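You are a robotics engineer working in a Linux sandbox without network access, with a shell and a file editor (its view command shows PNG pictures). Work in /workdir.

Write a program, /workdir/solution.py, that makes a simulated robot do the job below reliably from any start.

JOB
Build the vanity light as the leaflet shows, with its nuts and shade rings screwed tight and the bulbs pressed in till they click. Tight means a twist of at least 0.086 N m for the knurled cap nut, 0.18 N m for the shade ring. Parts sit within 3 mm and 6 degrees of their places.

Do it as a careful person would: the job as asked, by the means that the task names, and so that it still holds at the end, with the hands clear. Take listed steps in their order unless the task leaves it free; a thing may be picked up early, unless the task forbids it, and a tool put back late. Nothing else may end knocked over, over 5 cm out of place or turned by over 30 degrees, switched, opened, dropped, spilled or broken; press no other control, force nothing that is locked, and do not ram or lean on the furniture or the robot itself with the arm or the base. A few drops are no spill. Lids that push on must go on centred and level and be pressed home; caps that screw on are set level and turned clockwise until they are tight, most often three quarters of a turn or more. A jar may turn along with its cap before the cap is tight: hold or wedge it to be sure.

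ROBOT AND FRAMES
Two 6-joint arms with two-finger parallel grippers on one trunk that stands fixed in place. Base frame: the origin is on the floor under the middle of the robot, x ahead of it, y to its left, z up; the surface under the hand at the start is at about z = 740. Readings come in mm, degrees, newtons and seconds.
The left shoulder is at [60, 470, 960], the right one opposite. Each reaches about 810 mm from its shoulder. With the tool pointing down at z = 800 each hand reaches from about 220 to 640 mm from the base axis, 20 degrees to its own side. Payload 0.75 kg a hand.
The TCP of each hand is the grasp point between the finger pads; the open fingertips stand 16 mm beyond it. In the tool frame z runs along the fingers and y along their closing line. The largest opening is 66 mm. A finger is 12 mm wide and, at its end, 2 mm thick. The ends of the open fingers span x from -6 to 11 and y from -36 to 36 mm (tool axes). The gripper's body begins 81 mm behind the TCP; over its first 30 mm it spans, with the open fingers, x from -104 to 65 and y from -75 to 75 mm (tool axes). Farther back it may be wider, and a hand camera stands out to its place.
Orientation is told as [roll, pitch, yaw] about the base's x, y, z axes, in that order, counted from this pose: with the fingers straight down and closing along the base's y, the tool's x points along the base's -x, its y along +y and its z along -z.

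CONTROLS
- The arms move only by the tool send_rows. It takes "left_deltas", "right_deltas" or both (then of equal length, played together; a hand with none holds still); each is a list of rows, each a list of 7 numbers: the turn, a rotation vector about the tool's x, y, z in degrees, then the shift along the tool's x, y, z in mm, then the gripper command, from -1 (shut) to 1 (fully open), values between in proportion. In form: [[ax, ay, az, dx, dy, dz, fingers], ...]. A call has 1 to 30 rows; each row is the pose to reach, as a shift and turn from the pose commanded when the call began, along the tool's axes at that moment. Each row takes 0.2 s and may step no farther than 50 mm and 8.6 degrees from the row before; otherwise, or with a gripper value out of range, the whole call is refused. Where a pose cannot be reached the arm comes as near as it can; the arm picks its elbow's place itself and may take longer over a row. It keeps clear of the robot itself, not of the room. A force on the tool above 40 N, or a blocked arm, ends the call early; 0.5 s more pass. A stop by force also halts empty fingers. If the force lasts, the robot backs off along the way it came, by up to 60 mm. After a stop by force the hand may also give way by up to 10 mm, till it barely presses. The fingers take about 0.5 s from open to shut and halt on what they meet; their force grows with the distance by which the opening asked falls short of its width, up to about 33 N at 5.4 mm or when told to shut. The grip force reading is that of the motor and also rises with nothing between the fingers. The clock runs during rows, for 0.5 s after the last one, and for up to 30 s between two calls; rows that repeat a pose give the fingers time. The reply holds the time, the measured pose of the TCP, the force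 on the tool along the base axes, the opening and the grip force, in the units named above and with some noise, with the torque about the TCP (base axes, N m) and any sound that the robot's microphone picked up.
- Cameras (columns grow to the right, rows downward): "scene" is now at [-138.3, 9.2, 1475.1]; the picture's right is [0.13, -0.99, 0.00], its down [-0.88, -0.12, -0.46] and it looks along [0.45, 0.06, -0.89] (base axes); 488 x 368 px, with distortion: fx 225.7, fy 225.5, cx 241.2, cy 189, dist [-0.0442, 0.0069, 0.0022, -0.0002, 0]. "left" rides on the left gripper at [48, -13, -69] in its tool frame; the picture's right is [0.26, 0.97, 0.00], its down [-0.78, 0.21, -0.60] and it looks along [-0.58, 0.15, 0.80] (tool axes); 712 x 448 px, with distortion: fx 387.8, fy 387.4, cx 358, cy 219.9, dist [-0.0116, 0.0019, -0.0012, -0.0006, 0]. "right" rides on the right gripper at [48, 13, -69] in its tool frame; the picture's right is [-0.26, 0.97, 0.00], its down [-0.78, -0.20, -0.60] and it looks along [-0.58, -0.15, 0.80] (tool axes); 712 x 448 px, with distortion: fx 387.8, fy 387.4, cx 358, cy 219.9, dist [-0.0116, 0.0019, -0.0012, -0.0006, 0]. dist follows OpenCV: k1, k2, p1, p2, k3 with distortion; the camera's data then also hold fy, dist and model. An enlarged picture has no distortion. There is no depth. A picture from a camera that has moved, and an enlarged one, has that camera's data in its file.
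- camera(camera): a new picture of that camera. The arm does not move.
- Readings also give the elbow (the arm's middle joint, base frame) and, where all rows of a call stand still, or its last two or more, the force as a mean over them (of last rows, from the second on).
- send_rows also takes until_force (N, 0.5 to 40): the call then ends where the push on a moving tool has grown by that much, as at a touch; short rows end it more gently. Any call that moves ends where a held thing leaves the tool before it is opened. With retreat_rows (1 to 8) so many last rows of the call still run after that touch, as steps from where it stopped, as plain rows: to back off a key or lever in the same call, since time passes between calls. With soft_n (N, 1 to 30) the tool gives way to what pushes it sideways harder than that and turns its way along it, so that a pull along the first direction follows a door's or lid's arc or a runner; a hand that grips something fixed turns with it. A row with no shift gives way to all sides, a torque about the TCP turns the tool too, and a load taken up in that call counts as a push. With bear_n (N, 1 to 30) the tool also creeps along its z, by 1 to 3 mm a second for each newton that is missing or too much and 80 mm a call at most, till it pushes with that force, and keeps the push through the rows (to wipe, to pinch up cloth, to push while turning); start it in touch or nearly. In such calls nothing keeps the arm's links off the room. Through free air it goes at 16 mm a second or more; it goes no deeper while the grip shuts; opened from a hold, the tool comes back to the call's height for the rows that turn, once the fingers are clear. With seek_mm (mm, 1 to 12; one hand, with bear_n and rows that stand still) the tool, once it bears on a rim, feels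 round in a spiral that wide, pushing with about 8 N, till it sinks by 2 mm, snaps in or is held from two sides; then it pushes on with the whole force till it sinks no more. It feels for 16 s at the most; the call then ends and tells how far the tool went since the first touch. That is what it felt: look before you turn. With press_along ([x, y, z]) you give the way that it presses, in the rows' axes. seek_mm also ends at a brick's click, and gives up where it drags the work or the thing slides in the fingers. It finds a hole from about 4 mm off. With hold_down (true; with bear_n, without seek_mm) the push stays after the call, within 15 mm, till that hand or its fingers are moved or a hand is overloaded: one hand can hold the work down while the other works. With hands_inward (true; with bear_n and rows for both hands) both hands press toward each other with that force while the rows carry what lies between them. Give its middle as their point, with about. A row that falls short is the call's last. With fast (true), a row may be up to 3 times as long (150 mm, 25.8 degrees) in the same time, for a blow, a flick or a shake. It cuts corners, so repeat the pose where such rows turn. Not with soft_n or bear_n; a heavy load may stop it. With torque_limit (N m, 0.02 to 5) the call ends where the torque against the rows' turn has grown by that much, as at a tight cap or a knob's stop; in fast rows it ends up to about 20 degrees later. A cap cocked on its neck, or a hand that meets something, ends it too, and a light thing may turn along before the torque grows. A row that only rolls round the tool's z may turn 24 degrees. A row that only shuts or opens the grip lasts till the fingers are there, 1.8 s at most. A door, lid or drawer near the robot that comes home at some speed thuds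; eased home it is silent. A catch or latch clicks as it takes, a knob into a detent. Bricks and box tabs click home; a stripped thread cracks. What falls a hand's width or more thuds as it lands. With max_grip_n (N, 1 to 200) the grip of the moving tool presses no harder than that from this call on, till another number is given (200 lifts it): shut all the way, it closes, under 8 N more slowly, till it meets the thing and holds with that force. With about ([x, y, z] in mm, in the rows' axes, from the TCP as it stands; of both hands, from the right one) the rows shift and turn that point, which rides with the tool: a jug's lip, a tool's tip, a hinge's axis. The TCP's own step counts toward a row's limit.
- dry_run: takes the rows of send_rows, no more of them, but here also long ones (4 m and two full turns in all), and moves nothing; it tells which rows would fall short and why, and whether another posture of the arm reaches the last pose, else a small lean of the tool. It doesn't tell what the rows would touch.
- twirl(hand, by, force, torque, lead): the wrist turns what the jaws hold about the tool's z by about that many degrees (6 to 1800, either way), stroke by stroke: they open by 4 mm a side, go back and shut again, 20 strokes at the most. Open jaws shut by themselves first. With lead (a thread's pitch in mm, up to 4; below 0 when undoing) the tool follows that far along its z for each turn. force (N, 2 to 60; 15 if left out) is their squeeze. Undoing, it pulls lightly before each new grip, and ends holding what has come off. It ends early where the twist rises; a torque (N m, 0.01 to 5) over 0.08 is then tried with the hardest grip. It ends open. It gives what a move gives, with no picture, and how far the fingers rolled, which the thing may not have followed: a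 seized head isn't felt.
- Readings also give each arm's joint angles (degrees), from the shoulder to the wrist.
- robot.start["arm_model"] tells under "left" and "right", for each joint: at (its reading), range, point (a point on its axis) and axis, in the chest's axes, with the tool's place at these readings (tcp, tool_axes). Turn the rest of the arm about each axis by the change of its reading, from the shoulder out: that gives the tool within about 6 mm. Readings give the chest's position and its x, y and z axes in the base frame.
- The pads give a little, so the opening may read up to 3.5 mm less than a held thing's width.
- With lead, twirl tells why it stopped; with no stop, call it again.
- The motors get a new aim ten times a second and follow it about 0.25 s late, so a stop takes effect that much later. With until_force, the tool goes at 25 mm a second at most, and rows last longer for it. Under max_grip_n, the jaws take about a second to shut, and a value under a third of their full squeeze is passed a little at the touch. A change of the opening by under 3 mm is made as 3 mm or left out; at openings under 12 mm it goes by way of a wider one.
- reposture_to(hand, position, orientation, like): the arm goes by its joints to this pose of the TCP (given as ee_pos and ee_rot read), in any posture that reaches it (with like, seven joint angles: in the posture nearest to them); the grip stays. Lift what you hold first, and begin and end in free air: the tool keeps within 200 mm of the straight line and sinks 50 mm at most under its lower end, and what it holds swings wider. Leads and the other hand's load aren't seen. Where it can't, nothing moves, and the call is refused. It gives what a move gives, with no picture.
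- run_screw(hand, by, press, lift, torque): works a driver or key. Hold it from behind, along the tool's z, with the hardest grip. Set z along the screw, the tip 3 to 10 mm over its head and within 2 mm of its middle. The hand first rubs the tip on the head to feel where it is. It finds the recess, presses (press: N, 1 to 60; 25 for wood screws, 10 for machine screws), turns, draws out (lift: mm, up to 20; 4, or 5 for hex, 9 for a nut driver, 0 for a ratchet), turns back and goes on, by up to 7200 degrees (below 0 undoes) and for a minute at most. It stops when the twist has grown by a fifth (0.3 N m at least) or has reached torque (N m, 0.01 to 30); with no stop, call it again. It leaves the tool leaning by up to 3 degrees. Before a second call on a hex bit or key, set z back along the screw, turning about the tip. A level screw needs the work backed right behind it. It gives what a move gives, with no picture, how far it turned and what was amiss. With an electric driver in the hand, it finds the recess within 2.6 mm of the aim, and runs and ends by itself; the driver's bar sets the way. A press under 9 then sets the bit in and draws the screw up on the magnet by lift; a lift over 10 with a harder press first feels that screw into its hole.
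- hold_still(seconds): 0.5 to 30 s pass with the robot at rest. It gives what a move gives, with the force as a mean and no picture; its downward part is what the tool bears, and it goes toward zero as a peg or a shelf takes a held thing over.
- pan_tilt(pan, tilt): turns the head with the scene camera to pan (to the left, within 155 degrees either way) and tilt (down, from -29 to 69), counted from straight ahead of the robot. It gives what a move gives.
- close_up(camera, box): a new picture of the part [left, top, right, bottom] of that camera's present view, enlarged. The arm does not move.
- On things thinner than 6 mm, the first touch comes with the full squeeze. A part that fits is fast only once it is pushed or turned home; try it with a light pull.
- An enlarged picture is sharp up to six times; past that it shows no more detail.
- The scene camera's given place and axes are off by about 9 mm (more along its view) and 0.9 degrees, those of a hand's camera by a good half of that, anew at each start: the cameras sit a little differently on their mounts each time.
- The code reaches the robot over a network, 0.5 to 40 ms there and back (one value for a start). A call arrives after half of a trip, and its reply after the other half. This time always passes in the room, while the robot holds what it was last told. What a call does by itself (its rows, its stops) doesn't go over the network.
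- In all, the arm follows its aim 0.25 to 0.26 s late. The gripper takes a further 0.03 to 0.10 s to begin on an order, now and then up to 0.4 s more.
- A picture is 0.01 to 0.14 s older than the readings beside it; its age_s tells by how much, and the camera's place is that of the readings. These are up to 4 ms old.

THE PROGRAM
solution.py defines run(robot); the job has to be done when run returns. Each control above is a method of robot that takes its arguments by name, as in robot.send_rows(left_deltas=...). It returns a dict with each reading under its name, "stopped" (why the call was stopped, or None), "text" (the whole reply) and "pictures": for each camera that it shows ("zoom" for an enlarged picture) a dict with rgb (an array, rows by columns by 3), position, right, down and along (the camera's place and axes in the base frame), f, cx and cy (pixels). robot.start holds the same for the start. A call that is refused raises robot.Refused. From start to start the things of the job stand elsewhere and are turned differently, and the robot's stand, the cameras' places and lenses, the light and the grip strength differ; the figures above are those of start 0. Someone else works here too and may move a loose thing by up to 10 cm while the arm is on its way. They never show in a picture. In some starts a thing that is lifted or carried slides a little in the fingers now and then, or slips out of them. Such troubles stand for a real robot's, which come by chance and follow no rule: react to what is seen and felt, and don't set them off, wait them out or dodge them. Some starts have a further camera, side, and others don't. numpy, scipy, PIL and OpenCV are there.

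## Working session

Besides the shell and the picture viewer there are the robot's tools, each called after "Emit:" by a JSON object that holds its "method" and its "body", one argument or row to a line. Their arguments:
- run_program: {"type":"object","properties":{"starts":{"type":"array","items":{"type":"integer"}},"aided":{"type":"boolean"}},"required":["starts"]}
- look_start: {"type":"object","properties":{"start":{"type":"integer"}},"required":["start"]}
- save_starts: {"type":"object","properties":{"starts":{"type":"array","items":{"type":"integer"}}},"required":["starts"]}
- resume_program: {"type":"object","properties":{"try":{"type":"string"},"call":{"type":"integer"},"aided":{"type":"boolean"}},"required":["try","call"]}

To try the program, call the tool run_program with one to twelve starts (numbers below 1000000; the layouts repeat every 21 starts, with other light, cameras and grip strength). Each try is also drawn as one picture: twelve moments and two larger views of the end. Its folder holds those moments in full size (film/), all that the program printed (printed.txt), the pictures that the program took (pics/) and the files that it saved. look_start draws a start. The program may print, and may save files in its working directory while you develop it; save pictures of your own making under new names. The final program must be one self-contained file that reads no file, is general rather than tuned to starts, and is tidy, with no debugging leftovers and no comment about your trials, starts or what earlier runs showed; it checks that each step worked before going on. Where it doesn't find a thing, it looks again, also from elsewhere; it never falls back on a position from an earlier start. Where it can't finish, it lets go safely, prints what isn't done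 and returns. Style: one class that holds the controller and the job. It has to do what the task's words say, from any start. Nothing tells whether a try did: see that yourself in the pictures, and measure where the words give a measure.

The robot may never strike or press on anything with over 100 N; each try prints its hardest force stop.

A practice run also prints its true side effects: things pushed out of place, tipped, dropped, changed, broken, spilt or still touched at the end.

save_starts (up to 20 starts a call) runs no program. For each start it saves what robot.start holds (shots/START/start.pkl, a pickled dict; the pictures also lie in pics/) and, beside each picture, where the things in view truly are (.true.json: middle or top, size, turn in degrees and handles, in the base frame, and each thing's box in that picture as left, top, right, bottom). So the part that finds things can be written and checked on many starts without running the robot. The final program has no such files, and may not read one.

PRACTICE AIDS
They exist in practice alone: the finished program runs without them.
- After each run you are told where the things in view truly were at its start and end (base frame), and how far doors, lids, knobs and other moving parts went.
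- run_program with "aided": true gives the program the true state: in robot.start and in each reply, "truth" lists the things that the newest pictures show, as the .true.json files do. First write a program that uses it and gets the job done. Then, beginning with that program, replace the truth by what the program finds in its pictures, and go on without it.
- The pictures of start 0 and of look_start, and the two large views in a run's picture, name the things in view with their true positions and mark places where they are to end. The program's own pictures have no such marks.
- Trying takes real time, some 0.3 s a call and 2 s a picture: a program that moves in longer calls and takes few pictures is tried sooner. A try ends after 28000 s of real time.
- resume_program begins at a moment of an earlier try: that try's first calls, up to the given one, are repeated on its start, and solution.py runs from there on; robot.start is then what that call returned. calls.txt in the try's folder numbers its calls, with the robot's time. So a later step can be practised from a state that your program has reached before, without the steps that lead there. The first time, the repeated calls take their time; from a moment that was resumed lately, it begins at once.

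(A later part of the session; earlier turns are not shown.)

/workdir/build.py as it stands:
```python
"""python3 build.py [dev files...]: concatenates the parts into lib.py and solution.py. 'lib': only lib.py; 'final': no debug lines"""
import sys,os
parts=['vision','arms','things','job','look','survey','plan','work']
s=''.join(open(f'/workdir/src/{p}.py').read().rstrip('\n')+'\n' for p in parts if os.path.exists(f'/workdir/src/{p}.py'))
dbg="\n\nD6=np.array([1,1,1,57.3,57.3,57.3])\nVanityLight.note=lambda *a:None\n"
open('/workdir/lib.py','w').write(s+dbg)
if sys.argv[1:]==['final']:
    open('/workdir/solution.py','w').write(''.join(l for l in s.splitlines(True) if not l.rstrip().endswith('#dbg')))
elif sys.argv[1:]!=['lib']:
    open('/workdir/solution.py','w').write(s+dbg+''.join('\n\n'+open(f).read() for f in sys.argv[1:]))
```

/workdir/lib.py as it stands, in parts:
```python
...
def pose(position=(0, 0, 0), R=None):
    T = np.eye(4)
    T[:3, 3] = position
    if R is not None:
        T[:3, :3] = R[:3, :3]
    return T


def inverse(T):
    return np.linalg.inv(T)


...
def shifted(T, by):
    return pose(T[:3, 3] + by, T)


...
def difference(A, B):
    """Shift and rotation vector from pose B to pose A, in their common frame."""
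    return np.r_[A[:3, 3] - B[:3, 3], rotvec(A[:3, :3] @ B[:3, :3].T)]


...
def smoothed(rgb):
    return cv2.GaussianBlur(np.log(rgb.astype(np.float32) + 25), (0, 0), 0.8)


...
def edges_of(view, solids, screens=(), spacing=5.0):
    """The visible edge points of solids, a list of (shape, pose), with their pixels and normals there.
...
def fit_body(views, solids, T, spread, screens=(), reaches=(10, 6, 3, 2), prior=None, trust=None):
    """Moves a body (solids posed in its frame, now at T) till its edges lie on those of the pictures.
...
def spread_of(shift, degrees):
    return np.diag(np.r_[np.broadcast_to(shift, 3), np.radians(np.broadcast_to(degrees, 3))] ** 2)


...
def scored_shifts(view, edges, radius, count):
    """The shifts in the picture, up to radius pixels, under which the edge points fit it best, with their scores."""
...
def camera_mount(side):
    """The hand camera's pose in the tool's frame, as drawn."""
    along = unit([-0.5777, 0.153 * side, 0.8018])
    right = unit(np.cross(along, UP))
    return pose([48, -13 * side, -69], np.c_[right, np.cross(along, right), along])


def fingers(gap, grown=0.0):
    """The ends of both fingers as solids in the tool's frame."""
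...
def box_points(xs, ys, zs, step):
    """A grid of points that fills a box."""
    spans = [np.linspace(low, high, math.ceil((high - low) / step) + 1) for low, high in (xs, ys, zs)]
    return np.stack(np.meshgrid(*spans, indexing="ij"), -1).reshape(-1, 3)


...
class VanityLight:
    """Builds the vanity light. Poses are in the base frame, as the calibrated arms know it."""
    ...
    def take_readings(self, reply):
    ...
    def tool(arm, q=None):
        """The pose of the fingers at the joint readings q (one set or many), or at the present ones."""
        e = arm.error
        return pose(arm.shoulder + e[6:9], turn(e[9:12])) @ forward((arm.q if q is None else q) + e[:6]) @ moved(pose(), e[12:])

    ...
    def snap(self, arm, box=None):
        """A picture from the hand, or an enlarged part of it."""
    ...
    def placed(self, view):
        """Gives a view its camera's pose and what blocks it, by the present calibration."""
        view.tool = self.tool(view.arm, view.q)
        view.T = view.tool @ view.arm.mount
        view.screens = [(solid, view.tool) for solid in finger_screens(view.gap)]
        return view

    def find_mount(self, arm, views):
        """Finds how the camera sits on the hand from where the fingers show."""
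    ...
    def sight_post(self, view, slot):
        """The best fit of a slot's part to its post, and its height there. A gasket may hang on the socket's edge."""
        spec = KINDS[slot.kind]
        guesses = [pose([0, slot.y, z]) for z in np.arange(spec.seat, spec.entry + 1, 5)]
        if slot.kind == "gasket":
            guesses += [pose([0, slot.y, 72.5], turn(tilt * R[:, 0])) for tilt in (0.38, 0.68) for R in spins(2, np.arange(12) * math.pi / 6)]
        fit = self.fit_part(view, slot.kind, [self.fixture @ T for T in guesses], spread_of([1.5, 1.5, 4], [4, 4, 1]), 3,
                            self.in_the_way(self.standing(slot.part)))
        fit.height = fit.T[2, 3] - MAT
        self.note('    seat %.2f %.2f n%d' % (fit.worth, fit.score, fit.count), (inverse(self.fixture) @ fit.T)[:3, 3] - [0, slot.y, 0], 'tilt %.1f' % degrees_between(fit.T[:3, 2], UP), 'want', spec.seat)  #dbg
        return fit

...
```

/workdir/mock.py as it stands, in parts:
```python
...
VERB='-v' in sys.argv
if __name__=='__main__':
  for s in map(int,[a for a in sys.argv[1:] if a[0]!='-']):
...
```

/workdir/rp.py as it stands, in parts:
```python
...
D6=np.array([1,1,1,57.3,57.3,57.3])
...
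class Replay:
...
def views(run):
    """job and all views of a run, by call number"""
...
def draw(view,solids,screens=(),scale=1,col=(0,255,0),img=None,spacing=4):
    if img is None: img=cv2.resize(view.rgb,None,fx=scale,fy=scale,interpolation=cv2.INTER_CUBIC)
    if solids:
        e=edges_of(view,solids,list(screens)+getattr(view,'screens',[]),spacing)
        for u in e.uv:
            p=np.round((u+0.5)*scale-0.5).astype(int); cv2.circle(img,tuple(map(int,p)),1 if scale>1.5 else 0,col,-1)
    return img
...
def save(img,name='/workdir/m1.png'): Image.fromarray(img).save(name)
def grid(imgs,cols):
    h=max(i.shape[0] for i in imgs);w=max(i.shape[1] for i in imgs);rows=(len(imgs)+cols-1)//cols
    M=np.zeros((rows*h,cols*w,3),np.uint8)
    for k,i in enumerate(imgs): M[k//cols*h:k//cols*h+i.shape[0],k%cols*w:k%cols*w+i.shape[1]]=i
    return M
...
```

```bash
cd /workdir; cat src/vision.py
```

```text
import itertools
import math
import re
from types import SimpleNamespace as Record

import cv2
import numpy as np
from scipy.spatial import ConvexHull
from scipy.spatial.transform import Rotation

cv2.setNumThreads(1)
UP = np.array([0.0, 0.0, 1.0])


# ---------------------------------------------------------------- poses (4 x 4, mm and radians)

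def unit(v):
    v = np.asarray(v, float)
    return v / np.maximum(np.linalg.norm(v, axis=-1, keepdims=True), 1e-12)


def turn(rotvec):
    return cv2.Rodrigues(np.asarray(rotvec, float))[0]


def rotvec(R):
    return Rotation.from_matrix(R[:3, :3]).as_rotvec()


def pose(position=(0, 0, 0), R=None):
    T = np.eye(4)
    T[:3, 3] = position
    if R is not None:
        T[:3, :3] = R[:3, :3]
    return T


def inverse(T):
    return np.linalg.inv(T)


def carry(T, points):
    return np.asarray(points, float) @ T[:3, :3].T + T[:3, 3]


def shifted(T, by):
    return pose(T[:3, 3] + by, T)


def swing(a, b):
    """The smallest rotation that takes direction a to direction b."""
    a, b = unit(a), unit(b)
    axis = np.cross(a, b)
    if np.linalg.norm(axis) < 1e-9 and a @ b < 0:
        axis = np.cross(a, np.eye(3)[np.argmin(abs(a))])
        return turn(unit(axis) * math.pi)
    return turn(unit(axis) * math.atan2(np.linalg.norm(axis), a @ b))


def degrees_between(a, b):
    return math.degrees(math.acos(np.clip(unit(a) @ unit(b), -1, 1)))


def difference(A, B):
    """Shift and rotation vector from pose B to pose A, in their common frame."""
    return np.r_[A[:3, 3] - B[:3, 3], rotvec(A[:3, :3] @ B[:3, :3].T)]


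def moved(T, step):
    """The inverse of difference: T shifted, and turned about its own origin."""
    return pose(T[:3, 3] + step[:3], turn(step[3:]) @ T[:3, :3])


def lever(arm):
    """Takes a shift and turn at one point to the shift and turn at another, arm away from it."""
    B = np.eye(6)
    B[:3, 3:] = np.cross(np.eye(3), arm).T
    return B


def too_long(rows):
    """Whether any of these rows steps farther than a plain row may."""
    rows = np.vstack([np.zeros(7), rows])
    turns = Rotation.from_rotvec(rows[:, :3], degrees=True)
    return (np.linalg.norm(np.diff(rows[:, 3:6], axis=0), axis=1).max() > 49.5
            or np.degrees((turns[:-1].inv() * turns[1:]).magnitude()).max() > 8.5)


# ---------------------------------------------------------------- shapes

def lathe(profile, rims, walls, balls=()):
    """A solid of revolution about z. The profile (r, z) runs anticlockwise; rims lists the corners that show
    as edges, walls the segments whose outline shows, balls the heights and radii of its spheres."""
    P = np.array(profile, float)
    D = np.roll(P, -1, 0) - P
    N = unit(np.c_[D[:, 1], -D[:, 0]])
    return Record(kind="lathe", P=P, D=D, N=N, rims=list(rims), walls=list(walls), balls=list(balls),
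                  middle=np.array([0, 0, (P[:, 1].min() + P[:, 1].max()) / 2]),
                  size=math.hypot(P[:, 0].max(), np.ptp(P[:, 1]) / 2))


def block(length, width, low, high, holes=(), feet=True):
    """A box along y, with round holes (y, radius) in its top."""
    x, y = width / 2, length / 2
    ring = [(-x, -y), (x, -y), (x, y), (-x, y)]
    lines = []
    for a, b in zip(ring, ring[1:] + ring[:1]):
        lines += [((*a, high), (*b, high)), ((*a, low), (*a, high))]
        if feet:
            lines.append(((*a, low), (*b, low)))
    return Record(kind="block", lines=np.array(lines, float), holes=list(holes), top=high,
                  normals=np.r_[np.eye(3), -np.eye(3)], offsets=np.array([x, y, high, x, y, -low]),
                  middle=np.array([0, 0, (low + high) / 2]), size=math.hypot(x, y, (high - low) / 2))


def hull(corners, lines=()):
    """A convex solid; lines are the pairs of corners whose edge shows."""
    corners = np.array(corners, float)
    faces = np.unique(ConvexHull(corners).equations.round(6), axis=0)
    middle = (corners.min(0) + corners.max(0)) / 2
    return Record(kind="block", lines=corners[np.array(lines, int).reshape(-1, 2)], holes=[], normals=faces[:, :3],
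                  offsets=-faces[:, 3], middle=middle, size=np.linalg.norm(corners - middle, axis=1).max())


def blank(shape):
    """A solid that hides others but shows no edges."""
    return Record(**{**vars(shape), "rims": [], "walls": [], "balls": [], "lines": [], "holes": []})


def circle(radius, step):
    a = np.linspace(0, 2 * math.pi, int(np.clip(2 * math.pi * radius / step, 12, 120)), endpoint=False)
    return np.c_[np.cos(a), np.sin(a), 0 * a], np.c_[-np.sin(a), np.cos(a), 0 * a]


def outline(shape, eye, step):
    """Points on a shape's edges as seen from eye: places, tangents and the way out of the solid."""
    found = []
    if shape.kind == "block":
        for a, b in shape.lines:
            n = max(int(np.linalg.norm(b - a) / (1.5 * step)), 1)
            X = a + (b - a) * ((np.arange(n) + 0.5) / n)[:, None]
            found.append((X, np.tile(unit(b - a), (n, 1)), 0 * X))
        for y, radius in shape.holes:
            out, along = circle(radius, step)
            found.append((out * radius + [0, y, shape.top], along, 0 * out))
    else:
        for i in shape.rims:
            (r, z), n = shape.P[i], unit(shape.N[i] + shape.N[i - 1])
            out, along = circle(r, step)
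            found.append((out * r + [0, 0, z], along, out * n[0] + UP * n[1]))
        for z, radius in shape.balls:
            sine, R = radius / max(np.linalg.norm(eye - UP * z), radius), swing(UP, eye - UP * z)
            out, along = circle(radius, step)
            out = (out * math.sqrt(1 - sine ** 2) + UP * sine) @ R.T
            found.append((UP * z + out * radius, along @ R.T, out))
        reach, bearing = math.hypot(eye[0], eye[1]), math.atan2(eye[1], eye[0])
        for i in shape.walls:
            n = max(int(round(np.linalg.norm(shape.D[i]) / step)), 1)
            r, z = (shape.P[i] + shape.D[i] * ((np.arange(n) + 0.5) / n)[:, None]).T
            nr, nz = shape.N[i]
            c = (nr * r - nz * (eye[2] - z)) / (nr * reach + 1e-9)
            r, z, c = (v[abs(c) < 0.97] for v in (r, z, c))
            for side in (1, -1):
                a = bearing + side * np.arccos(c)
                out = np.c_[np.cos(a), np.sin(a), 0 * a]
                X, N = out * r[:, None] + UP * z[:, None], out * nr + UP * nz
                found.append((X, unit(np.cross(N, eye - X)), N))
    return [np.concatenate(v) for v in zip(*found)] if found else [np.zeros((0, 3))] * 3


def hides(shape, points, eye):
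    """Which points the shape hides from eye (all in the shape's frame)."""
    hidden = np.zeros(len(points), bool)
    rays = unit(eye - points)
    to = shape.middle - points
    along = np.maximum((to * rays).sum(1), 0)
    near = np.linalg.norm(to - rays * along[:, None], axis=1) < shape.size + 1
    X, V = points[near], rays[near]
    if shape.kind == "block":
        rate = V @ shape.normals.T
        t = (shape.offsets - 0.3 - X @ shape.normals.T) / np.where(abs(rate) < 1e-9, 1e-9, rate)
        hidden[near] = np.where(rate < 0, t, 0).max(1, initial=0) < np.where(rate >= 0, t, 1e9).min(1, initial=1e9)
        return hidden
    r0, z0 = shape.P.T
    dr, dz = shape.D.T
    dz = np.where(abs(dz) < 1e-3, 1e-3, dz)
    s0, s1 = (X[:, 2:] - z0) / dz, V[:, 2:] / dz
    p, q = r0 + dr * s0, dr * s1
    a = (V[:, :2] ** 2).sum(1)[:, None] - q * q
    b = (X[:, :2] * V[:, :2]).sum(1)[:, None] - p * q
    root = b * b - a * ((X[:, :2] ** 2).sum(1)[:, None] - p * p)
    for sign in (1, -1):
        t = (sign * np.sqrt(abs(root)) - b) / np.where(abs(a) < 1e-12, 1e-12, a)
        s = s0 + s1 * t
        hidden[near] |= ((root > 0) & (t > 0) & (s >= 0) & (s <= 1)).any(1)
    return hidden


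# ---------------------------------------------------------------- pictures

def smoothed(rgb):
    return cv2.GaussianBlur(np.log(rgb.astype(np.float32) + 25), (0, 0), 0.8)


def view_of(picture):
    """A picture made ready for edge finding. T is the camera's pose: x right, y down, z along."""
    u, _, vt = np.linalg.svd(np.array([picture[k] for k in ("right", "down", "along")], float).T)
    rgb = np.asarray(picture["rgb"])
    return Record(T=pose(picture["position"], u @ vt), rgb=rgb, image=smoothed(rgb), size=np.array(rgb.shape[1::-1]),
                  f=np.array([picture["f"], picture.get("fy", picture["f"])], float),
                  c=np.array([picture["cx"], picture["cy"]], float),
                  dist=np.array(picture.get("dist", np.zeros(5)), float))


def pixels(view, X):
    """Where points given in the camera's frame show in the picture."""
    depth = np.maximum(X[..., 2], 1e-3)
    x, y = np.clip(X[..., 0] / depth, -2, 2), np.clip(X[..., 1] / depth, -2, 2)
    k1, k2, p1, p2, k3 = view.dist
    s = x * x + y * y
    k = 1 + s * (k1 + s * (k2 + s * k3))
    return np.stack([x * k + 2 * p1 * x * y + p2 * (s + 2 * x * x),
                     y * k + 2 * p2 * x * y + p1 * (s + 2 * y * y)], -1) * view.f + view.c


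def project(view, X):
    return pixels(view, carry(inverse(view.T), X))


def on_level(view, uv, z):
    """Where the rays through pixels meet the level z."""
    K = np.array([[view.f[0], 0, view.c[0]], [0, view.f[1], view.c[1]], [0, 0, 1]])
    xy = cv2.undistortPoints(np.asarray(uv, float).reshape(-1, 1, 2), K, view.dist)[:, 0]
    rays = np.c_[xy, np.ones(len(xy))] @ view.T[:3, :3].T
    return (view.T[:3, 3] + rays * ((z - view.T[2, 3]) / rays[:, 2:])).reshape(np.shape(uv)[:-1] + (3,))


def sample(image, uv):
    uv = np.asarray(uv, np.float32)
    flat = uv.reshape(-1, uv.shape[-2], 2)
    values = [cv2.remap(image, part, None, cv2.INTER_LINEAR, borderMode=cv2.BORDER_REPLICATE)
              for part in np.array_split(flat, len(flat) // 30000 + 1)]
    return np.concatenate(values).reshape(uv.shape[:-1] + image.shape[2:])


def edges_of(view, solids, screens=(), spacing=5.0):
    """The visible edge points of solids, a list of (shape, pose), with their pixels and normals there.
    Points that fall together in the picture count once."""
    eye, found = view.T[:3, 3], []
    for shape, T in solids:
        own = carry(inverse(T), eye)
        distance = max(np.linalg.norm(own - shape.middle) - 0.5 * min(shape.size, 100), 40)
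        X, along, out = outline(shape, own, spacing * distance / view.f[0])
        found.append((carry(T, X), along @ T[:3, :3].T, out @ T[:3, :3].T))
    X, along, out = (np.concatenate(v) for v in zip(*found))
    owner = np.repeat(np.arange(len(found)), [len(points) for points, _, _ in found])
    C = carry(inverse(view.T), X)
    uv = pixels(view, C)
    keep = (C[:, 2] > 20) & (uv > 4).all(1) & (uv < view.size - 5).all(1)
    for shape, T in list(solids) + list(screens):
        back = inverse(T)
        keep[keep] = ~hides(shape, carry(back, (X + 0.4 * out)[keep]), carry(back, eye))
    keep = np.flatnonzero(keep)
    keep = keep[np.unique(uv[keep] // (spacing / 2) @ [1, 1e4], return_index=True)[1]]
    X, uv = X[keep], uv[keep]
    tangent = unit(project(view, X + 0.1 * along[keep]) - uv)
    return Record(X=X, uv=uv, normal=np.c_[-tangent[:, 1], tangent[:, 0]], tangent=tangent, owner=owner[keep])


def edge_strength(view, edges, reach):
    """The picture's contrast across each edge point, at each whole pixel up to reach to both sides."""
    steps = np.arange(-reach - 1, reach + 2)[None, :, None]
    line = edges.uv[:, None] + steps * edges.normal[:, None]
    colour = sum(sample(view.image, line + k * edges.tangent[:, None]) for k in (-1.5, 0, 1.5)) / 3
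    return np.sqrt((((colour[:, 2:] - colour[:, :-2]) / 2) ** 2).mean(-1))


def edge_peaks(view, edges, reach):
    """For each edge point, the offsets (pixels) of the picture's edges near it and their worth (0 to 1)."""
    s = edge_strength(view, edges, reach + 1)
    left, mid, right = s[:, :-2], s[:, 1:-1], s[:, 2:]
    offset = np.arange(-reach, reach + 1) + np.clip((right - left) / (2 * np.maximum(2 * mid - left - right, 1e-9)), -0.5, 0.5)
    worth = mid ** 2 / (mid ** 2 + 0.025 ** 2) * ((mid >= left) & (mid > right) & (mid > 0.008))
    return offset, worth


def normal_rows(view, edges, origin):
    """How each edge point moves across its edge (pixels) as its body shifts, or turns about origin."""
    C = carry(inverse(view.T), edges.X)
    n = edges.normal * view.f
    g = np.c_[n, -(n * C[:, :2]).sum(1) / C[:, 2]] / C[:, 2:] @ view.T[:3, :3].T
    return np.c_[g, np.cross(edges.X - origin, g)]


def fit_body(views, solids, T, spread, screens=(), reaches=(10, 6, 3, 2), prior=None, trust=None):
    """Moves a body (solids posed in its frame, now at T) till its edges lie on those of the pictures.
    spread is the 6 x 6 covariance of the prior pose, in the terms of difference(). trust weighs the solids."""
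    prior = T if prior is None else prior
    trust = np.ones(len(solids)) if trust is None else trust
    stiffness = np.linalg.inv(spread)
    result = Record(T=T, score=0.0, count=0, information=np.zeros((6, 6)))
    for reach in reaches:
        found = []
        for view in views:
            edges = edges_of(view, [(s, T @ P) for s, P in solids], list(screens) + getattr(view, "screens", []))
            if len(edges.X):
                found.append((normal_rows(view, edges, T[:3, 3]), *edge_peaks(view, edges, reach + 2), trust[edges.owner]))
        if sum(len(rows) for rows, *_ in found) < 8:
            return Record(T=T, score=0.0, count=0, information=np.zeros((6, 6)))
        J, offset, worth, trusted = (np.concatenate(v) for v in zip(*found))
        known, step = difference(T, prior), np.zeros(6)
        for width in np.geomspace(reach * 0.6, max(reach * 0.25, 0.7), 5):
            miss = offset - (J @ step)[:, None]
            vote = worth * np.exp(-0.5 * (miss / width) ** 2)
            total = vote.sum(1)
            target = (vote * offset).sum(1) / np.maximum(total, 1e-9)
            weight = trusted * total / (total + 0.15) * np.minimum(total + 0.2, 1) / (2.0 * max(width, 1))
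            information = J.T @ (J * weight[:, None])
            step = np.linalg.solve(information + stiffness, J.T @ (weight * target) - stiffness @ known)
        T = moved(T, step)
        miss = offset - (J @ step)[:, None]
        score = np.average((worth * np.exp(-0.5 * miss ** 2)).max(1), weights=trusted)
        result = Record(T=T, score=float(score), count=len(J), information=information)
    return result


def blur_of(fit):
    """The covariance of a fitted pose."""
    return 2 * np.linalg.inv(fit.information + 1e-6 * np.eye(6))


def spread_of(shift, degrees):
    return np.diag(np.r_[np.broadcast_to(shift, 3), np.radians(np.broadcast_to(degrees, 3))] ** 2)


def edge_maps(image, slack):
    """For each of eight directions, how clearly an edge with that normal passes within slack pixels."""
    gx, gy = (cv2.Sobel(image, cv2.CV_32F, i, 1 - i, ksize=3, scale=1 / 8) for i in (1, 0))
    xx, xy, yy = ((a * b).mean(-1) for a, b in ((gx, gx), (gx, gy), (gy, gy)))
    total, maps = xx + yy + 1e-9, []
    disc = cv2.getStructuringElement(cv2.MORPH_ELLIPSE, (2 * slack + 1,) * 2)
    for a in np.arange(8) * math.pi / 8:
        c, s = np.float32(math.cos(a)), np.float32(math.sin(a))
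        across = c * c * xx + 2 * c * s * xy + s * s * yy
        clear = across / (across + np.float32(0.03 ** 2)) * (across / total) ** 4
        maps.append(cv2.GaussianBlur(cv2.dilate(clear, disc), (0, 0), 0.5 + 0.5 * slack))
    return np.array(maps)


def direction_bins(normals):
    return np.round(np.arctan2(normals[:, 1], normals[:, 0]) / (math.pi / 8)).astype(int) % 8


def best_places(score, count, apart, least=0.0):
    """The (row, column) of the highest peaks of a score map."""
    score, found = score.copy(), []
    for _ in range(count):
        row, column = np.unravel_index(np.argmax(score), score.shape)
        if score[row, column] <= least:
            break
        found.append((row, column))
        score[max(row - apart, 0):row + apart + 1, max(column - apart, 0):column + apart + 1] = -1
    return found


def view_maps(view):
    """The edge maps of a view, at half its size."""
    if not hasattr(view, "maps"):
        view.maps = edge_maps(cv2.resize(view.image, None, fx=0.5, fy=0.5, interpolation=cv2.INTER_AREA), 1)
    return view.maps


def unexplained(view, solids):
    """A copy of a view whose edge maps lack the edges of these solids."""
    maps, edges = view_maps(view), edges_of(view, solids, view.screens, 2)
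    known, (u, v) = np.zeros(maps.shape, np.uint8), (edges.uv / 2).astype(int).T
    known[(direction_bins(edges.normal) + [[-1], [0], [1]]) % 8, v, u] = 1
    known = [cv2.dilate(layer, np.ones((7, 7), np.uint8)) for layer in known]
    return Record(**{**vars(view), "maps": np.where(known, np.minimum(maps, 0.25), maps)})


def scored_shifts(view, edges, radius, count):
    """The shifts in the picture, up to radius pixels, under which the edge points fit it best, with their scores."""
    r = int(radius / 2) + 1
    corners = np.round(edges.uv / 2 - 0.25).astype(int) - r
    low, high = corners.min(0), corners.max(0) + 2 * r + 1
    maps = view_maps(view)[:, max(low[1], 0):high[1], max(low[0], 0):high[0]]
    before = np.maximum(-low, 0)
    maps = np.pad(maps, [(0, 0), *zip(before[::-1], (high - low - before)[::-1] - maps.shape[1:])], constant_values=0.25)
    score = np.zeros((2 * r + 1,) * 2, np.float32)
    for k, (u, v) in zip(direction_bins(edges.normal), corners - low):
        score += maps[k, v:v + 2 * r + 1, u:u + 2 * r + 1]
    return [(score[row, column] / len(edges.uv), 2.0 * np.array([column - r, row - r]))
            for row, column in best_places(score, count, 4)]
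```

```bash
cd /workdir; python3 build.py lib; cat > mt1.py <<'E'
from rp import *
ims=[]
for run,side in (('030_start184',0),('030_start185',0),('029_start153',1),('030_start176',0)):
    job,V,T=views(run); arm=job.arms[side]
    whole=[v for n,v in V.items() if n<=32 and not v.zoom and v.arm is arm][:3]
    sc=job.find_mount(arm,whole)
    print(run,sc,difference(arm.mount,camera_mount(arm.side))*D6)
    v=job.placed(whole[0]); v=Record(**{**vars(v),'screens':[]})
    img=draw(v,[(s,v.tool) for s in fingers(v.gap)],scale=1)
    nom=Record(**{**vars(v),'T':v.tool@camera_mount(arm.side)})
    img=draw(nom,[(s,v.tool) for s in fingers(v.gap)],img=img,col=(255,0,0))
    ims.append(img)
save(grid(ims,2))
E
rm -f m1.png; python3 mt1.py
```

```text
030_start184 0.571078547663623 [-6.33  8.77  5.26 -0.67 -0.25 -0.96]
030_start185 0.6224281150290965 [-8.96  5.3   7.23 -0.04 -0.62  0.34]
029_start153 0.607321203061928 [ 1.04 -2.61 -5.96  0.34  0.05  2.64]
030_start176 0.8914312944617581 [  7.19  -2.12 -10.86   0.09  -0.58   0.04]
```

View /workdir/m1.png

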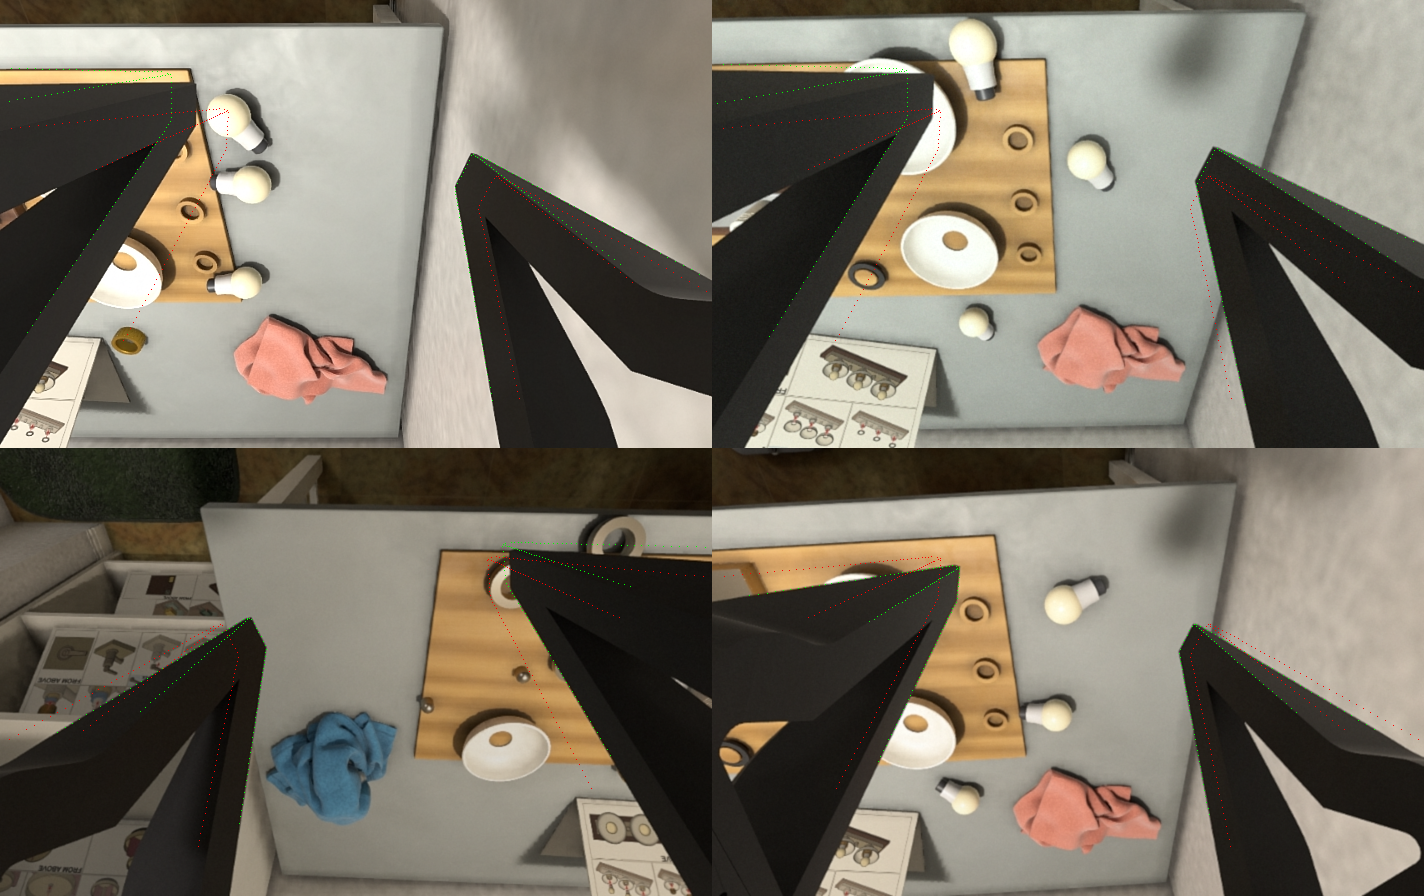

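```bash
cd /workdir; cat > mt2.py <<'E'
from rp import *
def find_mount2(self, arm, views):
    rgb = np.median([view.rgb for view in views], 0).astype(np.uint8)
    still = [Record(**{**vars(view), "T": pose(), "screens": []}) for view in views]
    blend = Record(**{**vars(still[0]), "image": smoothed(rgb)})
    solids = [(solid, inverse(camera_mount(arm.side))) for solid in fingers(views[0].gap)]
    starts = [(score, pose(place + np.r_[shift * (90 + place[2]) / blend.f, 0]))
              for place in box_points((-9, 9), (-9, 9), (-10.5, 10.5), 3) * [2, 2, 2][0] * [1,1,1] [0] if True
              for score, shift in []] if False else []
    for place in box_points((-6, 6), (-6, 6), (-21, 21), 3) * [3, 3, 1]:
        for score, shift in scored_shifts(blend, edges_of(blend, [(s, shifted(T, place)) for s, T in solids]), 24, 1):
            starts.append((score, pose(place + np.r_[shift * (90 + place[2]) / blend.f, 0])))
    fits = [fit_body([blend], solids, T, spread_of(6, 0.6), reaches=(14, 8, 4, 2), prior=pose())
            for _, T in sorted(starts, key=lambda start: -start[0])[:16]]
    fit = fit_body(still, solids, max(fits, key=lambda f: f.score).T, spread_of(5, 0.5), reaches=(4, 2, 2), prior=pose())
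    arm.mount = camera_mount(arm.side) @ inverse(fit.T)
    return fit.score,[round(f.score,2) for f in fits[:8]], fit.T[:3,3]
def survey_views(run):
    R=Replay(run); job=VanityLight(R); V=[]
    for i,(n,k,r,st) in enumerate(R.log[:31]):
        if 'time_s' in r: job.take_readings(r)
        if n=='camera' and k['camera'] in('left','right'):
            R.n=i; V.append(job.snap(job.arms[k['camera']=='right']))
    return job,V
if __name__=='__main__':
  for run in sys.argv[1:]:
    job,V=survey_views(run)
    for arm in job.arms:
        whole=[v for v in V if v.arm is arm][:3]
        s0=job.find_mount(arm,whole); m0=arm.mount; t=time.time()
        s1,l,p=find_mount2(job,arm,whole)
        print(run,arm.name,'%.2f %.2f'%(s0,s1),p,difference(arm.mount,camera_mount(arm.side))*D6,'moved %.1f'%np.linalg.norm(difference(arm.mount,m0)[:3]),'%.1fs'%(time.time()-t),l if s1<0.75 or s1>s0+.03 else '')
E
python3 mt2.py 030_start184 030_start185 029_start153 030_start176 030_start171
```

```text
030_start184 left 0.57 0.57 [-6.67 -3.54 -9.37] [-6.33  8.77  5.27 -0.67 -0.25 -0.96] moved 0.0 0.7s [0.56, 0.58, 0.61, 0.58, 0.6, 0.56, 0.56, 0.6]
030_start184 right 0.82 0.82 [ 1.75 -2.85  4.36] [ 0.81 -1.61 -5.19 -0.08 -0.62  0.1 ] moved 0.0 0.7s 
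030_start185 left 0.62 0.80 [-0.13 -5.84 -3.63] [-6.59  1.87 -0.63 -0.09 -0.44  0.12] moved 8.9 0.7s [0.64, 0.62, 0.79, 0.54, 0.63, 0.54, 0.45, 0.63]
030_start185 right 0.79 0.79 [ 2.66 -6.03  7.25] [ 0.17 -2.65 -9.43  0.28  0.23  0.24] moved 0.0 0.7s 
029_start153 left 0.80 0.80 [  0.42  -1.14 -10.61] [-7.17  1.52  7.76 -0.1  -0.49 -0.44] moved 0.0 0.8s 
029_start153 right 0.61 0.76 [ 6.49 -2.09  3.77] [ 2.32 -6.13 -4.22 -0.36 -0.36  0.65] moved 4.1 0.8s [0.65, 0.65, 0.77, 0.65, 0.58, 0.65, 0.58, 0.77]
030_start176 left 0.89 0.89 [ 0.26 -0.61 13.18] [  7.19  -2.12 -10.86   0.08  -0.58   0.04] moved 0.0 0.7s 
030_start176 right 0.79 0.79 [8.82 4.1  0.95] [ 6.01 -7.5   1.79 -0.49 -0.35  0.27] moved 0.0 0.7s 
030_start171 left 0.85 0.85 [-8.08  2.57  6.32] [ 7.75  6.24 -3.57  0.01  0.35 -0.58] moved 0.0 0.8s 
030_start171 right 0.71 0.71 [  4.84   2.31 -10.42] [-3.03 -5.89  9.67  0.45 -0.37  0.22] moved 0.0 0.8s [0.61, 0.58, 0.62, 0.62, 0.58, 0.61, 0.58, 0.52]
```

```bash
cd /workdir; cat > mt3.py <<'E'
from mt2 import *
ims=[]
for run,side in (('030_start184',0),('030_start171',1),('029_start153',1),('030_start185',0)):
    job,V=survey_views(run); arm=job.arms[side]; views=[v for v in V if v.arm is arm][:3]
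    rgb = np.max([view.rgb for view in views], 0).astype(np.uint8)
    still = [Record(**{**vars(view), "T": pose(), "screens": []}) for view in views]
    blend = Record(**{**vars(still[0]), "image": smoothed(rgb),'rgb':rgb})
    solids = [(solid, inverse(camera_mount(arm.side))) for solid in fingers(views[0].gap)]
    t=time.time(); F=[]
    for place in box_points((-4, 4), (-4, 4), (-15, 15), 5/3+.01)[::1] * [3, 3, 1] if 0 else box_points((-12, 12), (-12, 12), (-16, 16), 4):
        F.append(fit_body([blend], solids, pose(place), spread_of(6, 0.6), reaches=(14, 8, 4, 2), prior=pose()))
    F.sort(key=lambda f:-f.score); print(run,len(F),time.time()-t,[round(f.score,2) for f in F[:40:2]],F[0].T[:3,3])
    ims.append(draw(blend,[(s,F[0].T@T) for s,T in solids]))
    print(np.percentile(rgb.mean(-1),[5,15,25,35,50,75]))
save(grid(ims,2))
E
rm -f m1.png; python3 mt3.py
```

```text
030_start184 441 3.796625852584839 [0.8, 0.8, 0.8, 0.73, 0.61, 0.6, 0.6, 0.6, 0.6, 0.6, 0.6, 0.57, 0.57, 0.57, 0.54, 0.52, 0.5, 0.47, 0.47, 0.45] [-6.59 -4.78 -1.15]
[ 31.    41.33  61.   192.33 206.33 232.33]
030_start171 441 3.425201654434204 [0.72, 0.72, 0.72, 0.72, 0.6, 0.54, 0.54, 0.51, 0.5, 0.48, 0.48, 0.47, 0.46, 0.45, 0.43, 0.43, 0.42, 0.41, 0.4, 0.39] [  4.87   2.27 -10.47]
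[ 27.    30.67  38.    59.   151.33 175.33]
029_start153 441 3.7980260848999023 [0.78, 0.78, 0.78, 0.78, 0.78, 0.78, 0.72, 0.61, 0.58, 0.58, 0.57, 0.57, 0.57, 0.57, 0.57, 0.57, 0.57, 0.56, 0.55, 0.53] [ 6.5  -2.09  3.73]
[ 20.    25.    31.67  54.67 137.33 154.  ]
030_start185 441 3.8102426528930664 [0.82, 0.82, 0.82, 0.63, 0.63, 0.63, 0.51, 0.5, 0.49, 0.49, 0.49, 0.49, 0.49, 0.47, 0.47, 0.45, 0.44, 0.44, 0.43, 0.42] [-0.11 -5.89 -3.69]
[ 27.67  34.67  46.67 171.33 187.67 218.33]
```

View /workdir/m1.png

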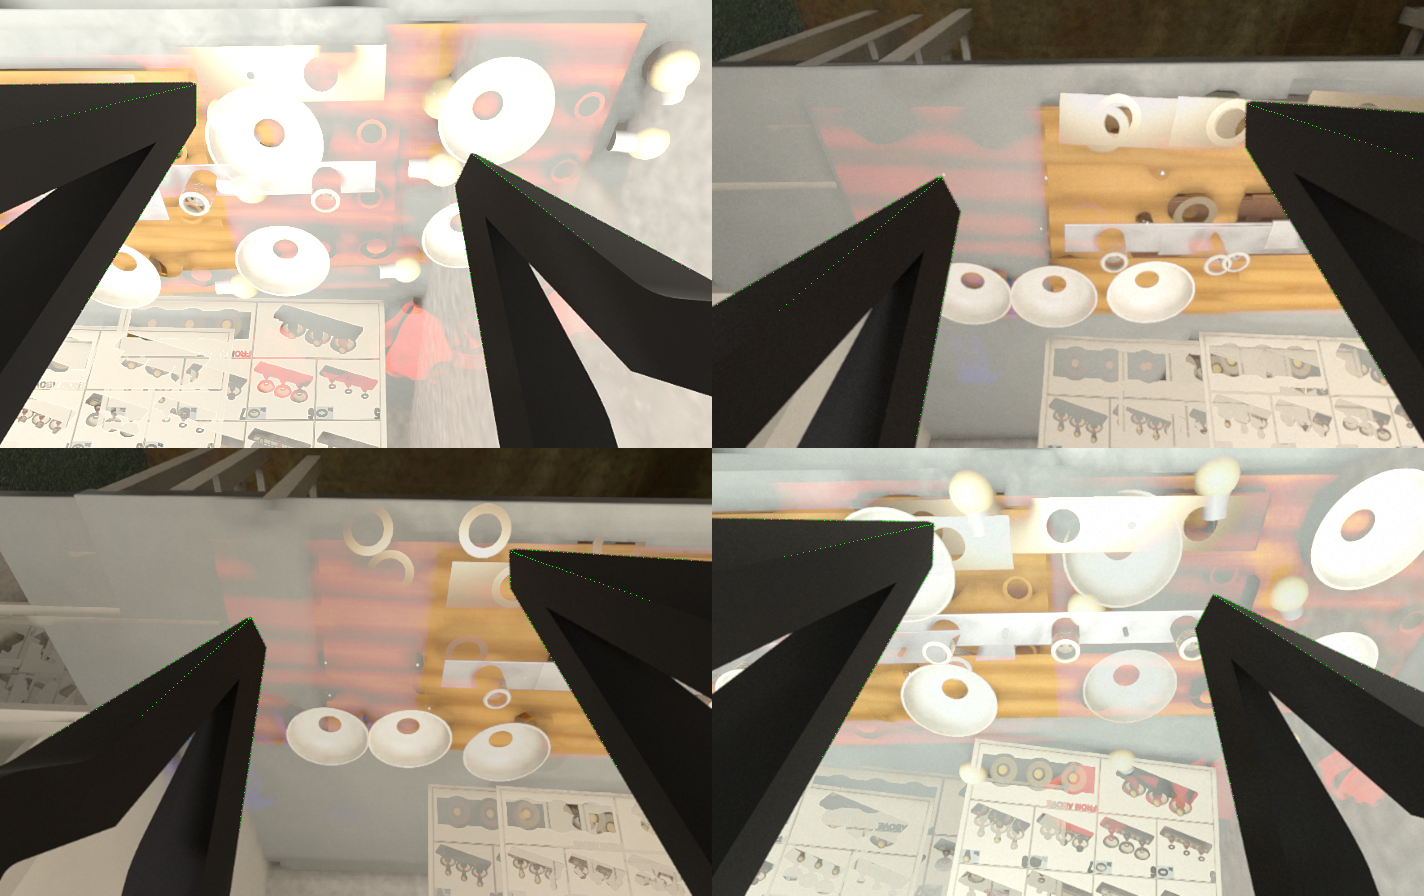

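```bash
cd /workdir; cat > mt4.py <<'E'
from mt2 import *
def find_mount3(self, arm, views):
    rgb = np.max([view.rgb for view in views], 0)
    still = [Record(**{**vars(view), "T": pose(), "screens": []}) for view in views]
    blend = Record(**{**vars(still[0]), "image": smoothed(np.minimum(rgb, 2 * np.percentile(rgb, 10) + 20))})
    solids = [(solid, inverse(camera_mount(arm.side))) for solid in fingers(views[0].gap)]
    starts = [(score, pose(place + np.r_[shift * (90 + place[2]) / blend.f, 0]))
              for place in box_points((-3, 3), (-3, 3), (-21, 21), 1.5) * [5, 5, 1]
              for score, shift in scored_shifts(blend, edges_of(blend, [(s, shifted(T, place)) for s, T in solids]), 24, 1)]
    fits = [fit_body([blend], solids, T, spread_of(6, 0.6), reaches=(14, 8, 4, 2), prior=pose())
            for _, T in sorted(starts, key=lambda start: -start[0])[:60]]
    best = max(fits, key=lambda f: f.score)
    fit = fit_body(still, solids, best.T, spread_of(5, 0.5), reaches=(4, 2, 2), prior=pose())
    arm.mount = camera_mount(arm.side) @ inverse(fit.T)
    hit=[np.linalg.norm(f.T[:3,3]-best.T[:3,3])<1 for f in fits]
    return fit.score,best.score,sum(hit),hit.index(True),max([f.score for f,h in zip(fits,hit) if not h],default=0), fit.T[:3,3]
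if __name__=='__main__':
  for run in sys.argv[1:]:
    job,V=survey_views(run); o=''
    for arm in job.arms:
        whole=[v for v in V if v.arm is arm][:3]
        s0=job.find_mount(arm,whole); m0=arm.mount; t=time.time()
        s1,b,n,i,w,p=find_mount3(job,arm,whole)
        o+=' | %.2f %.2f (%.2f vs %.2f) n%d i%d mv %.1f '%(s0,s1,b,w,n,i,np.linalg.norm(difference(arm.mount,m0)[:3]))+str(p.round().astype(int))
    print(run[-9:],o,'%.1fs'%(time.time()-t))
E
(python3 mt4.py $(ls runs | grep '^030_\|^029_\|^024_') > /tmp/a.txt &  python3 mt4.py $(ls runs | grep '^027_\|^028_\|^019_') > /tmp/b.txt; wait); cat /tmp/a.txt /tmp/b.txt | cut -c1-150
```

```text
4_start63  | 0.82 0.82 (0.77 vs 0.70) n26 i0 mv 0.0 [-1 -6 -2] | 0.81 0.81 (0.82 vs 0.67) n28 i0 mv 0.0 [-2 -3  0] 1.5s
4_start66  | 0.88 0.87 (0.88 vs 0.62) n38 i0 mv 0.0 [-1  5  9] | 0.84 0.84 (0.86 vs 0.64) n40 i0 mv 0.0 [-5  0  8] 1.6s
4_start67  | 0.85 0.85 (0.86 vs 0.64) n30 i0 mv 0.0 [-7 -2  5] | 0.80 0.80 (0.83 vs 0.69) n32 i0 mv 0.0 [ 1 -3 -5] 1.6s
4_start69  | 0.90 0.90 (0.91 vs 0.68) n31 i0 mv 0.0 [-1  1  7] | 0.81 0.81 (0.83 vs 0.66) n37 i0 mv 0.0 [-5  0 -4] 1.5s
4_start71  | 0.83 0.83 (0.83 vs 0.68) n24 i0 mv 0.0 [ 0 -3 -3] | 0.75 0.75 (0.77 vs 0.65) n34 i0 mv 0.0 [-1 -3 -5] 1.6s
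9_start21  | 0.82 0.82 (0.77 vs 0.61) n28 i0 mv 0.0 [-2  2 -5] | 0.78 0.78 (0.77 vs 0.61) n35 i0 mv 0.0 [-1  2 -4] 1.4s
9_start22  | 0.81 0.81 (0.76 vs 0.67) n33 i0 mv 0.0 [-3 -3 -4] | 0.79 0.79 (0.79 vs 0.63) n40 i0 mv 0.0 [-2  3 -7] 1.5s
9_start23  | 0.87 0.87 (0.84 vs 0.70) n35 i0 mv 0.0 [ 2 -4  8] | 0.81 0.81 (0.81 vs 0.61) n25 i0 mv 0.0 [0 2 6] 1.6s
9_start24  | 0.82 0.82 (0.79 vs 0.68) n35 i0 mv 0.0 [-4 -3 -2] | 0.73 0.73 (0.71 vs 0.60) n31 i0 mv 0.0 [ 2 -2 -6] 1.5s
9_start25  | 0.84 0.84 (0.81 vs 0.61) n31 i0 mv 0.0 [1 2 0] | 0.81 0.81 (0.80 vs 0.61) n34 i0 mv 0.0 [1 3 5] 1.5s
9_start26  | 0.85 0.85 (0.84 vs 0.65) n30 i0 mv 0.0 [-1  0  8] | 0.84 0.84 (0.85 vs 0.63) n39 i0 mv 0.0 [-3  2  5] 1.6s
9_start27  | 0.85 0.85 (0.85 vs 0.66) n30 i0 mv 0.0 [-2  2 -7] | 0.80 0.80 (0.77 vs 0.59) n35 i0 mv 0.0 [0 2 6] 1.7s
9_start28  | 0.82 0.82 (0.79 vs 0.68) n34 i0 mv 0.0 [-4 -1 -3] | 0.81 0.81 (0.79 vs 0.59) n28 i0 mv 0.0 [1 2 3] 1.6s
9_start29  | 0.90 0.90 (0.90 vs 0.67) n29 i0 mv 0.0 [-1  1  9] | 0.80 0.80 (0.80 vs 0.62) n28 i0 mv 0.0 [-1  1  0] 1.7s
9_start30  | 0.79 0.79 (0.76 vs 0.70) n26 i0 mv 0.0 [-1 -6 -5] | 0.78 0.78 (0.77 vs 0.60) n34 i0 mv 0.0 [-3 -2 -1] 1.7s
9_start31  | 0.83 0.83 (0.81 vs 0.63) n29 i0 mv 0.0 [-3  2  6] | 0.84 0.84 (0.84 vs 0.64) n30 i0 mv 0.0 [0 1 9] 1.6s
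9_start32  | 0.85 0.85 (0.86 vs 0.64) n29 i0 mv 0.0 [-3  2 -3] | 0.78 0.78 (0.79 vs 0.61) n25 i0 mv 0.0 [ 0 -1  2] 1.6s
_start105  | 0.83 0.83 (0.80 vs 0.70) n27 i0 mv 0.0 [-2 -6 -1] | 0.78 0.78 (0.80 vs 0.63) n36 i0 mv 0.0 [ 1 -2  0] 1.5s
_start109  | 0.86 0.86 (0.85 vs 0.65) n28 i0 mv 0.0 [ 2  2 -1] | 0.85 0.85 (0.85 vs 0.69) n33 i0 mv 0.0 [-2 -4 12] 1.5s
_start111  | 0.87 0.87 (0.87 vs 0.66) n32 i0 mv 0.0 [ 3  5 -9] | 0.79 0.79 (0.80 vs 0.62) n28 i0 mv 0.0 [ 0 -2  3] 1.5s
_start112  | 0.79 0.79 (0.75 vs 0.66) n40 i0 mv 0.0 [-5 -3 -5] | 0.81 0.81 (0.78 vs 0.60) n24 i0 mv 0.0 [8 1 6] 1.6s
_start113  | 0.81 0.81 (0.79 vs 0.69) n38 i0 mv 0.0 [ 2 -2 -6] | 0.78 0.78 (0.76 vs 0.59) n31 i0 mv 0.0 [3 1 9] 1.6s
_start114  | 0.81 0.81 (0.77 vs 0.67) n29 i0 mv 0.0 [ 1 -3 -4] | 0.73 0.73 (0.74 vs 0.62) n29 i0 mv 0.0 [ 1  0 -7] 1.6s
_start115  | 0.90 0.89 (0.88 vs 0.69) n36 i0 mv 0.0 [ 0 -1 10] | 0.84 0.84 (0.80 vs 0.59) n30 i0 mv 0.0 [ 6  0 10] 1.7s
_start124  | 0.87 0.87 (0.85 vs 0.66) n32 i0 mv 0.0 [ 2  0 -2] | 0.84 0.84 (0.86 vs 0.69) n30 i0 mv 0.0 [-5 -5  5] 1.4s
_start126  | 0.87 0.87 (0.85 vs 0.64) n35 i0 mv 0.0 [-4  0  7] | 0.76 0.76 (0.79 vs 0.61) n34 i0 mv 0.0 [ 3  2 -9] 1.5s
_start127  | 0.82 0.82 (0.85 vs 0.60) n35 i0 mv 0.0 [-5  2  4] | 0.79 0.79 (0.80 vs 0.65) n28 i0 mv 0.0 [ 1 -3  1] 1.6s
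_start128  | 0.85 0.85 (0.81 vs 0.66) n33 i0 mv 0.0 [ 2 -1  3] | 0.77 0.77 (0.80 vs 0.70) n40 i0 mv 0.0 [  5  -2 -16] 1.4s
_start129  | 0.81 0.81 (0.83 vs 0.60) n32 i0 mv 0.0 [-8  5 -1] | 0.78 0.78 (0.75 vs 0.57) n29 i0 mv 0.0 [ 3  1 11] 1.4s
_start130  | 0.88 0.88 (0.88 vs 0.66) n37 i0 mv 0.0 [4 3 0] | 0.85 0.85 (0.85 vs 0.66) n38 i0 mv 0.0 [-4 -1  2] 1.5s
_start132  | 0.77 0.77 (0.75 vs 0.68) n30 i0 mv 0.0 [  0  -3 -11] | 0.74 0.74 (0.76 vs 0.60) n33 i0 mv 0.0 [ 1  0 -6] 1.5s
_start133  | 0.84 0.84 (0.78 vs 0.67) n27 i0 mv 0.0 [-2  1 -4] | 0.80 0.80 (0.81 vs 0.68) n25 i0 mv 0.0 [ 1 -6 -3] 1.5s
_start136  | 0.82 0.82 (0.79 vs 0.40) n38 i0 mv 0.0 [  3   3 -19] | 0.84 0.84 (0.87 vs 0.68) n38 i0 mv 0.0 [-6 -5  9] 1.6s
_start139  | 0.82 0.82 (0.80 vs 0.68) n27 i0 mv 0.0 [-7  1 -9] | 0.76 0.76 (0.75 vs 0.58) n32 i0 mv 0.0 [ 2  3 -3] 1.7s
_start143  | 0.85 0.85 (0.83 vs 0.63) n35 i0 mv 0.0 [2 1 2] | 0.83 0.83 (0.85 vs 0.66) n34 i0 mv 0.0 [-1 -2  0] 1.4sTraceback (most recent call last):
  File "/workdir/mt4.py", line 19, in <module>
    job,V=survey_views(run); o=''
          ~~~~~~~~~~~~^^^^^
  File "/workdir/mt2.py", line 19, in survey_views
    R=Replay(run); job=VanityLight(R); V=[]
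  File "/workdir/rp.py", line 11, in __init__
    self.run=run; s,self.log=pickle.load(open(f'/workdir/runs/{run}/log.pkl','rb')); self.n=0
                                         ~~~~^^^^^^^^^^^^^^^^^^^^^^^^^^^^^^^^^^^^^
FileNotFoundError: [Errno 2] No such file or directory: '/workdir/runs/024_start72/log.pkl'
```

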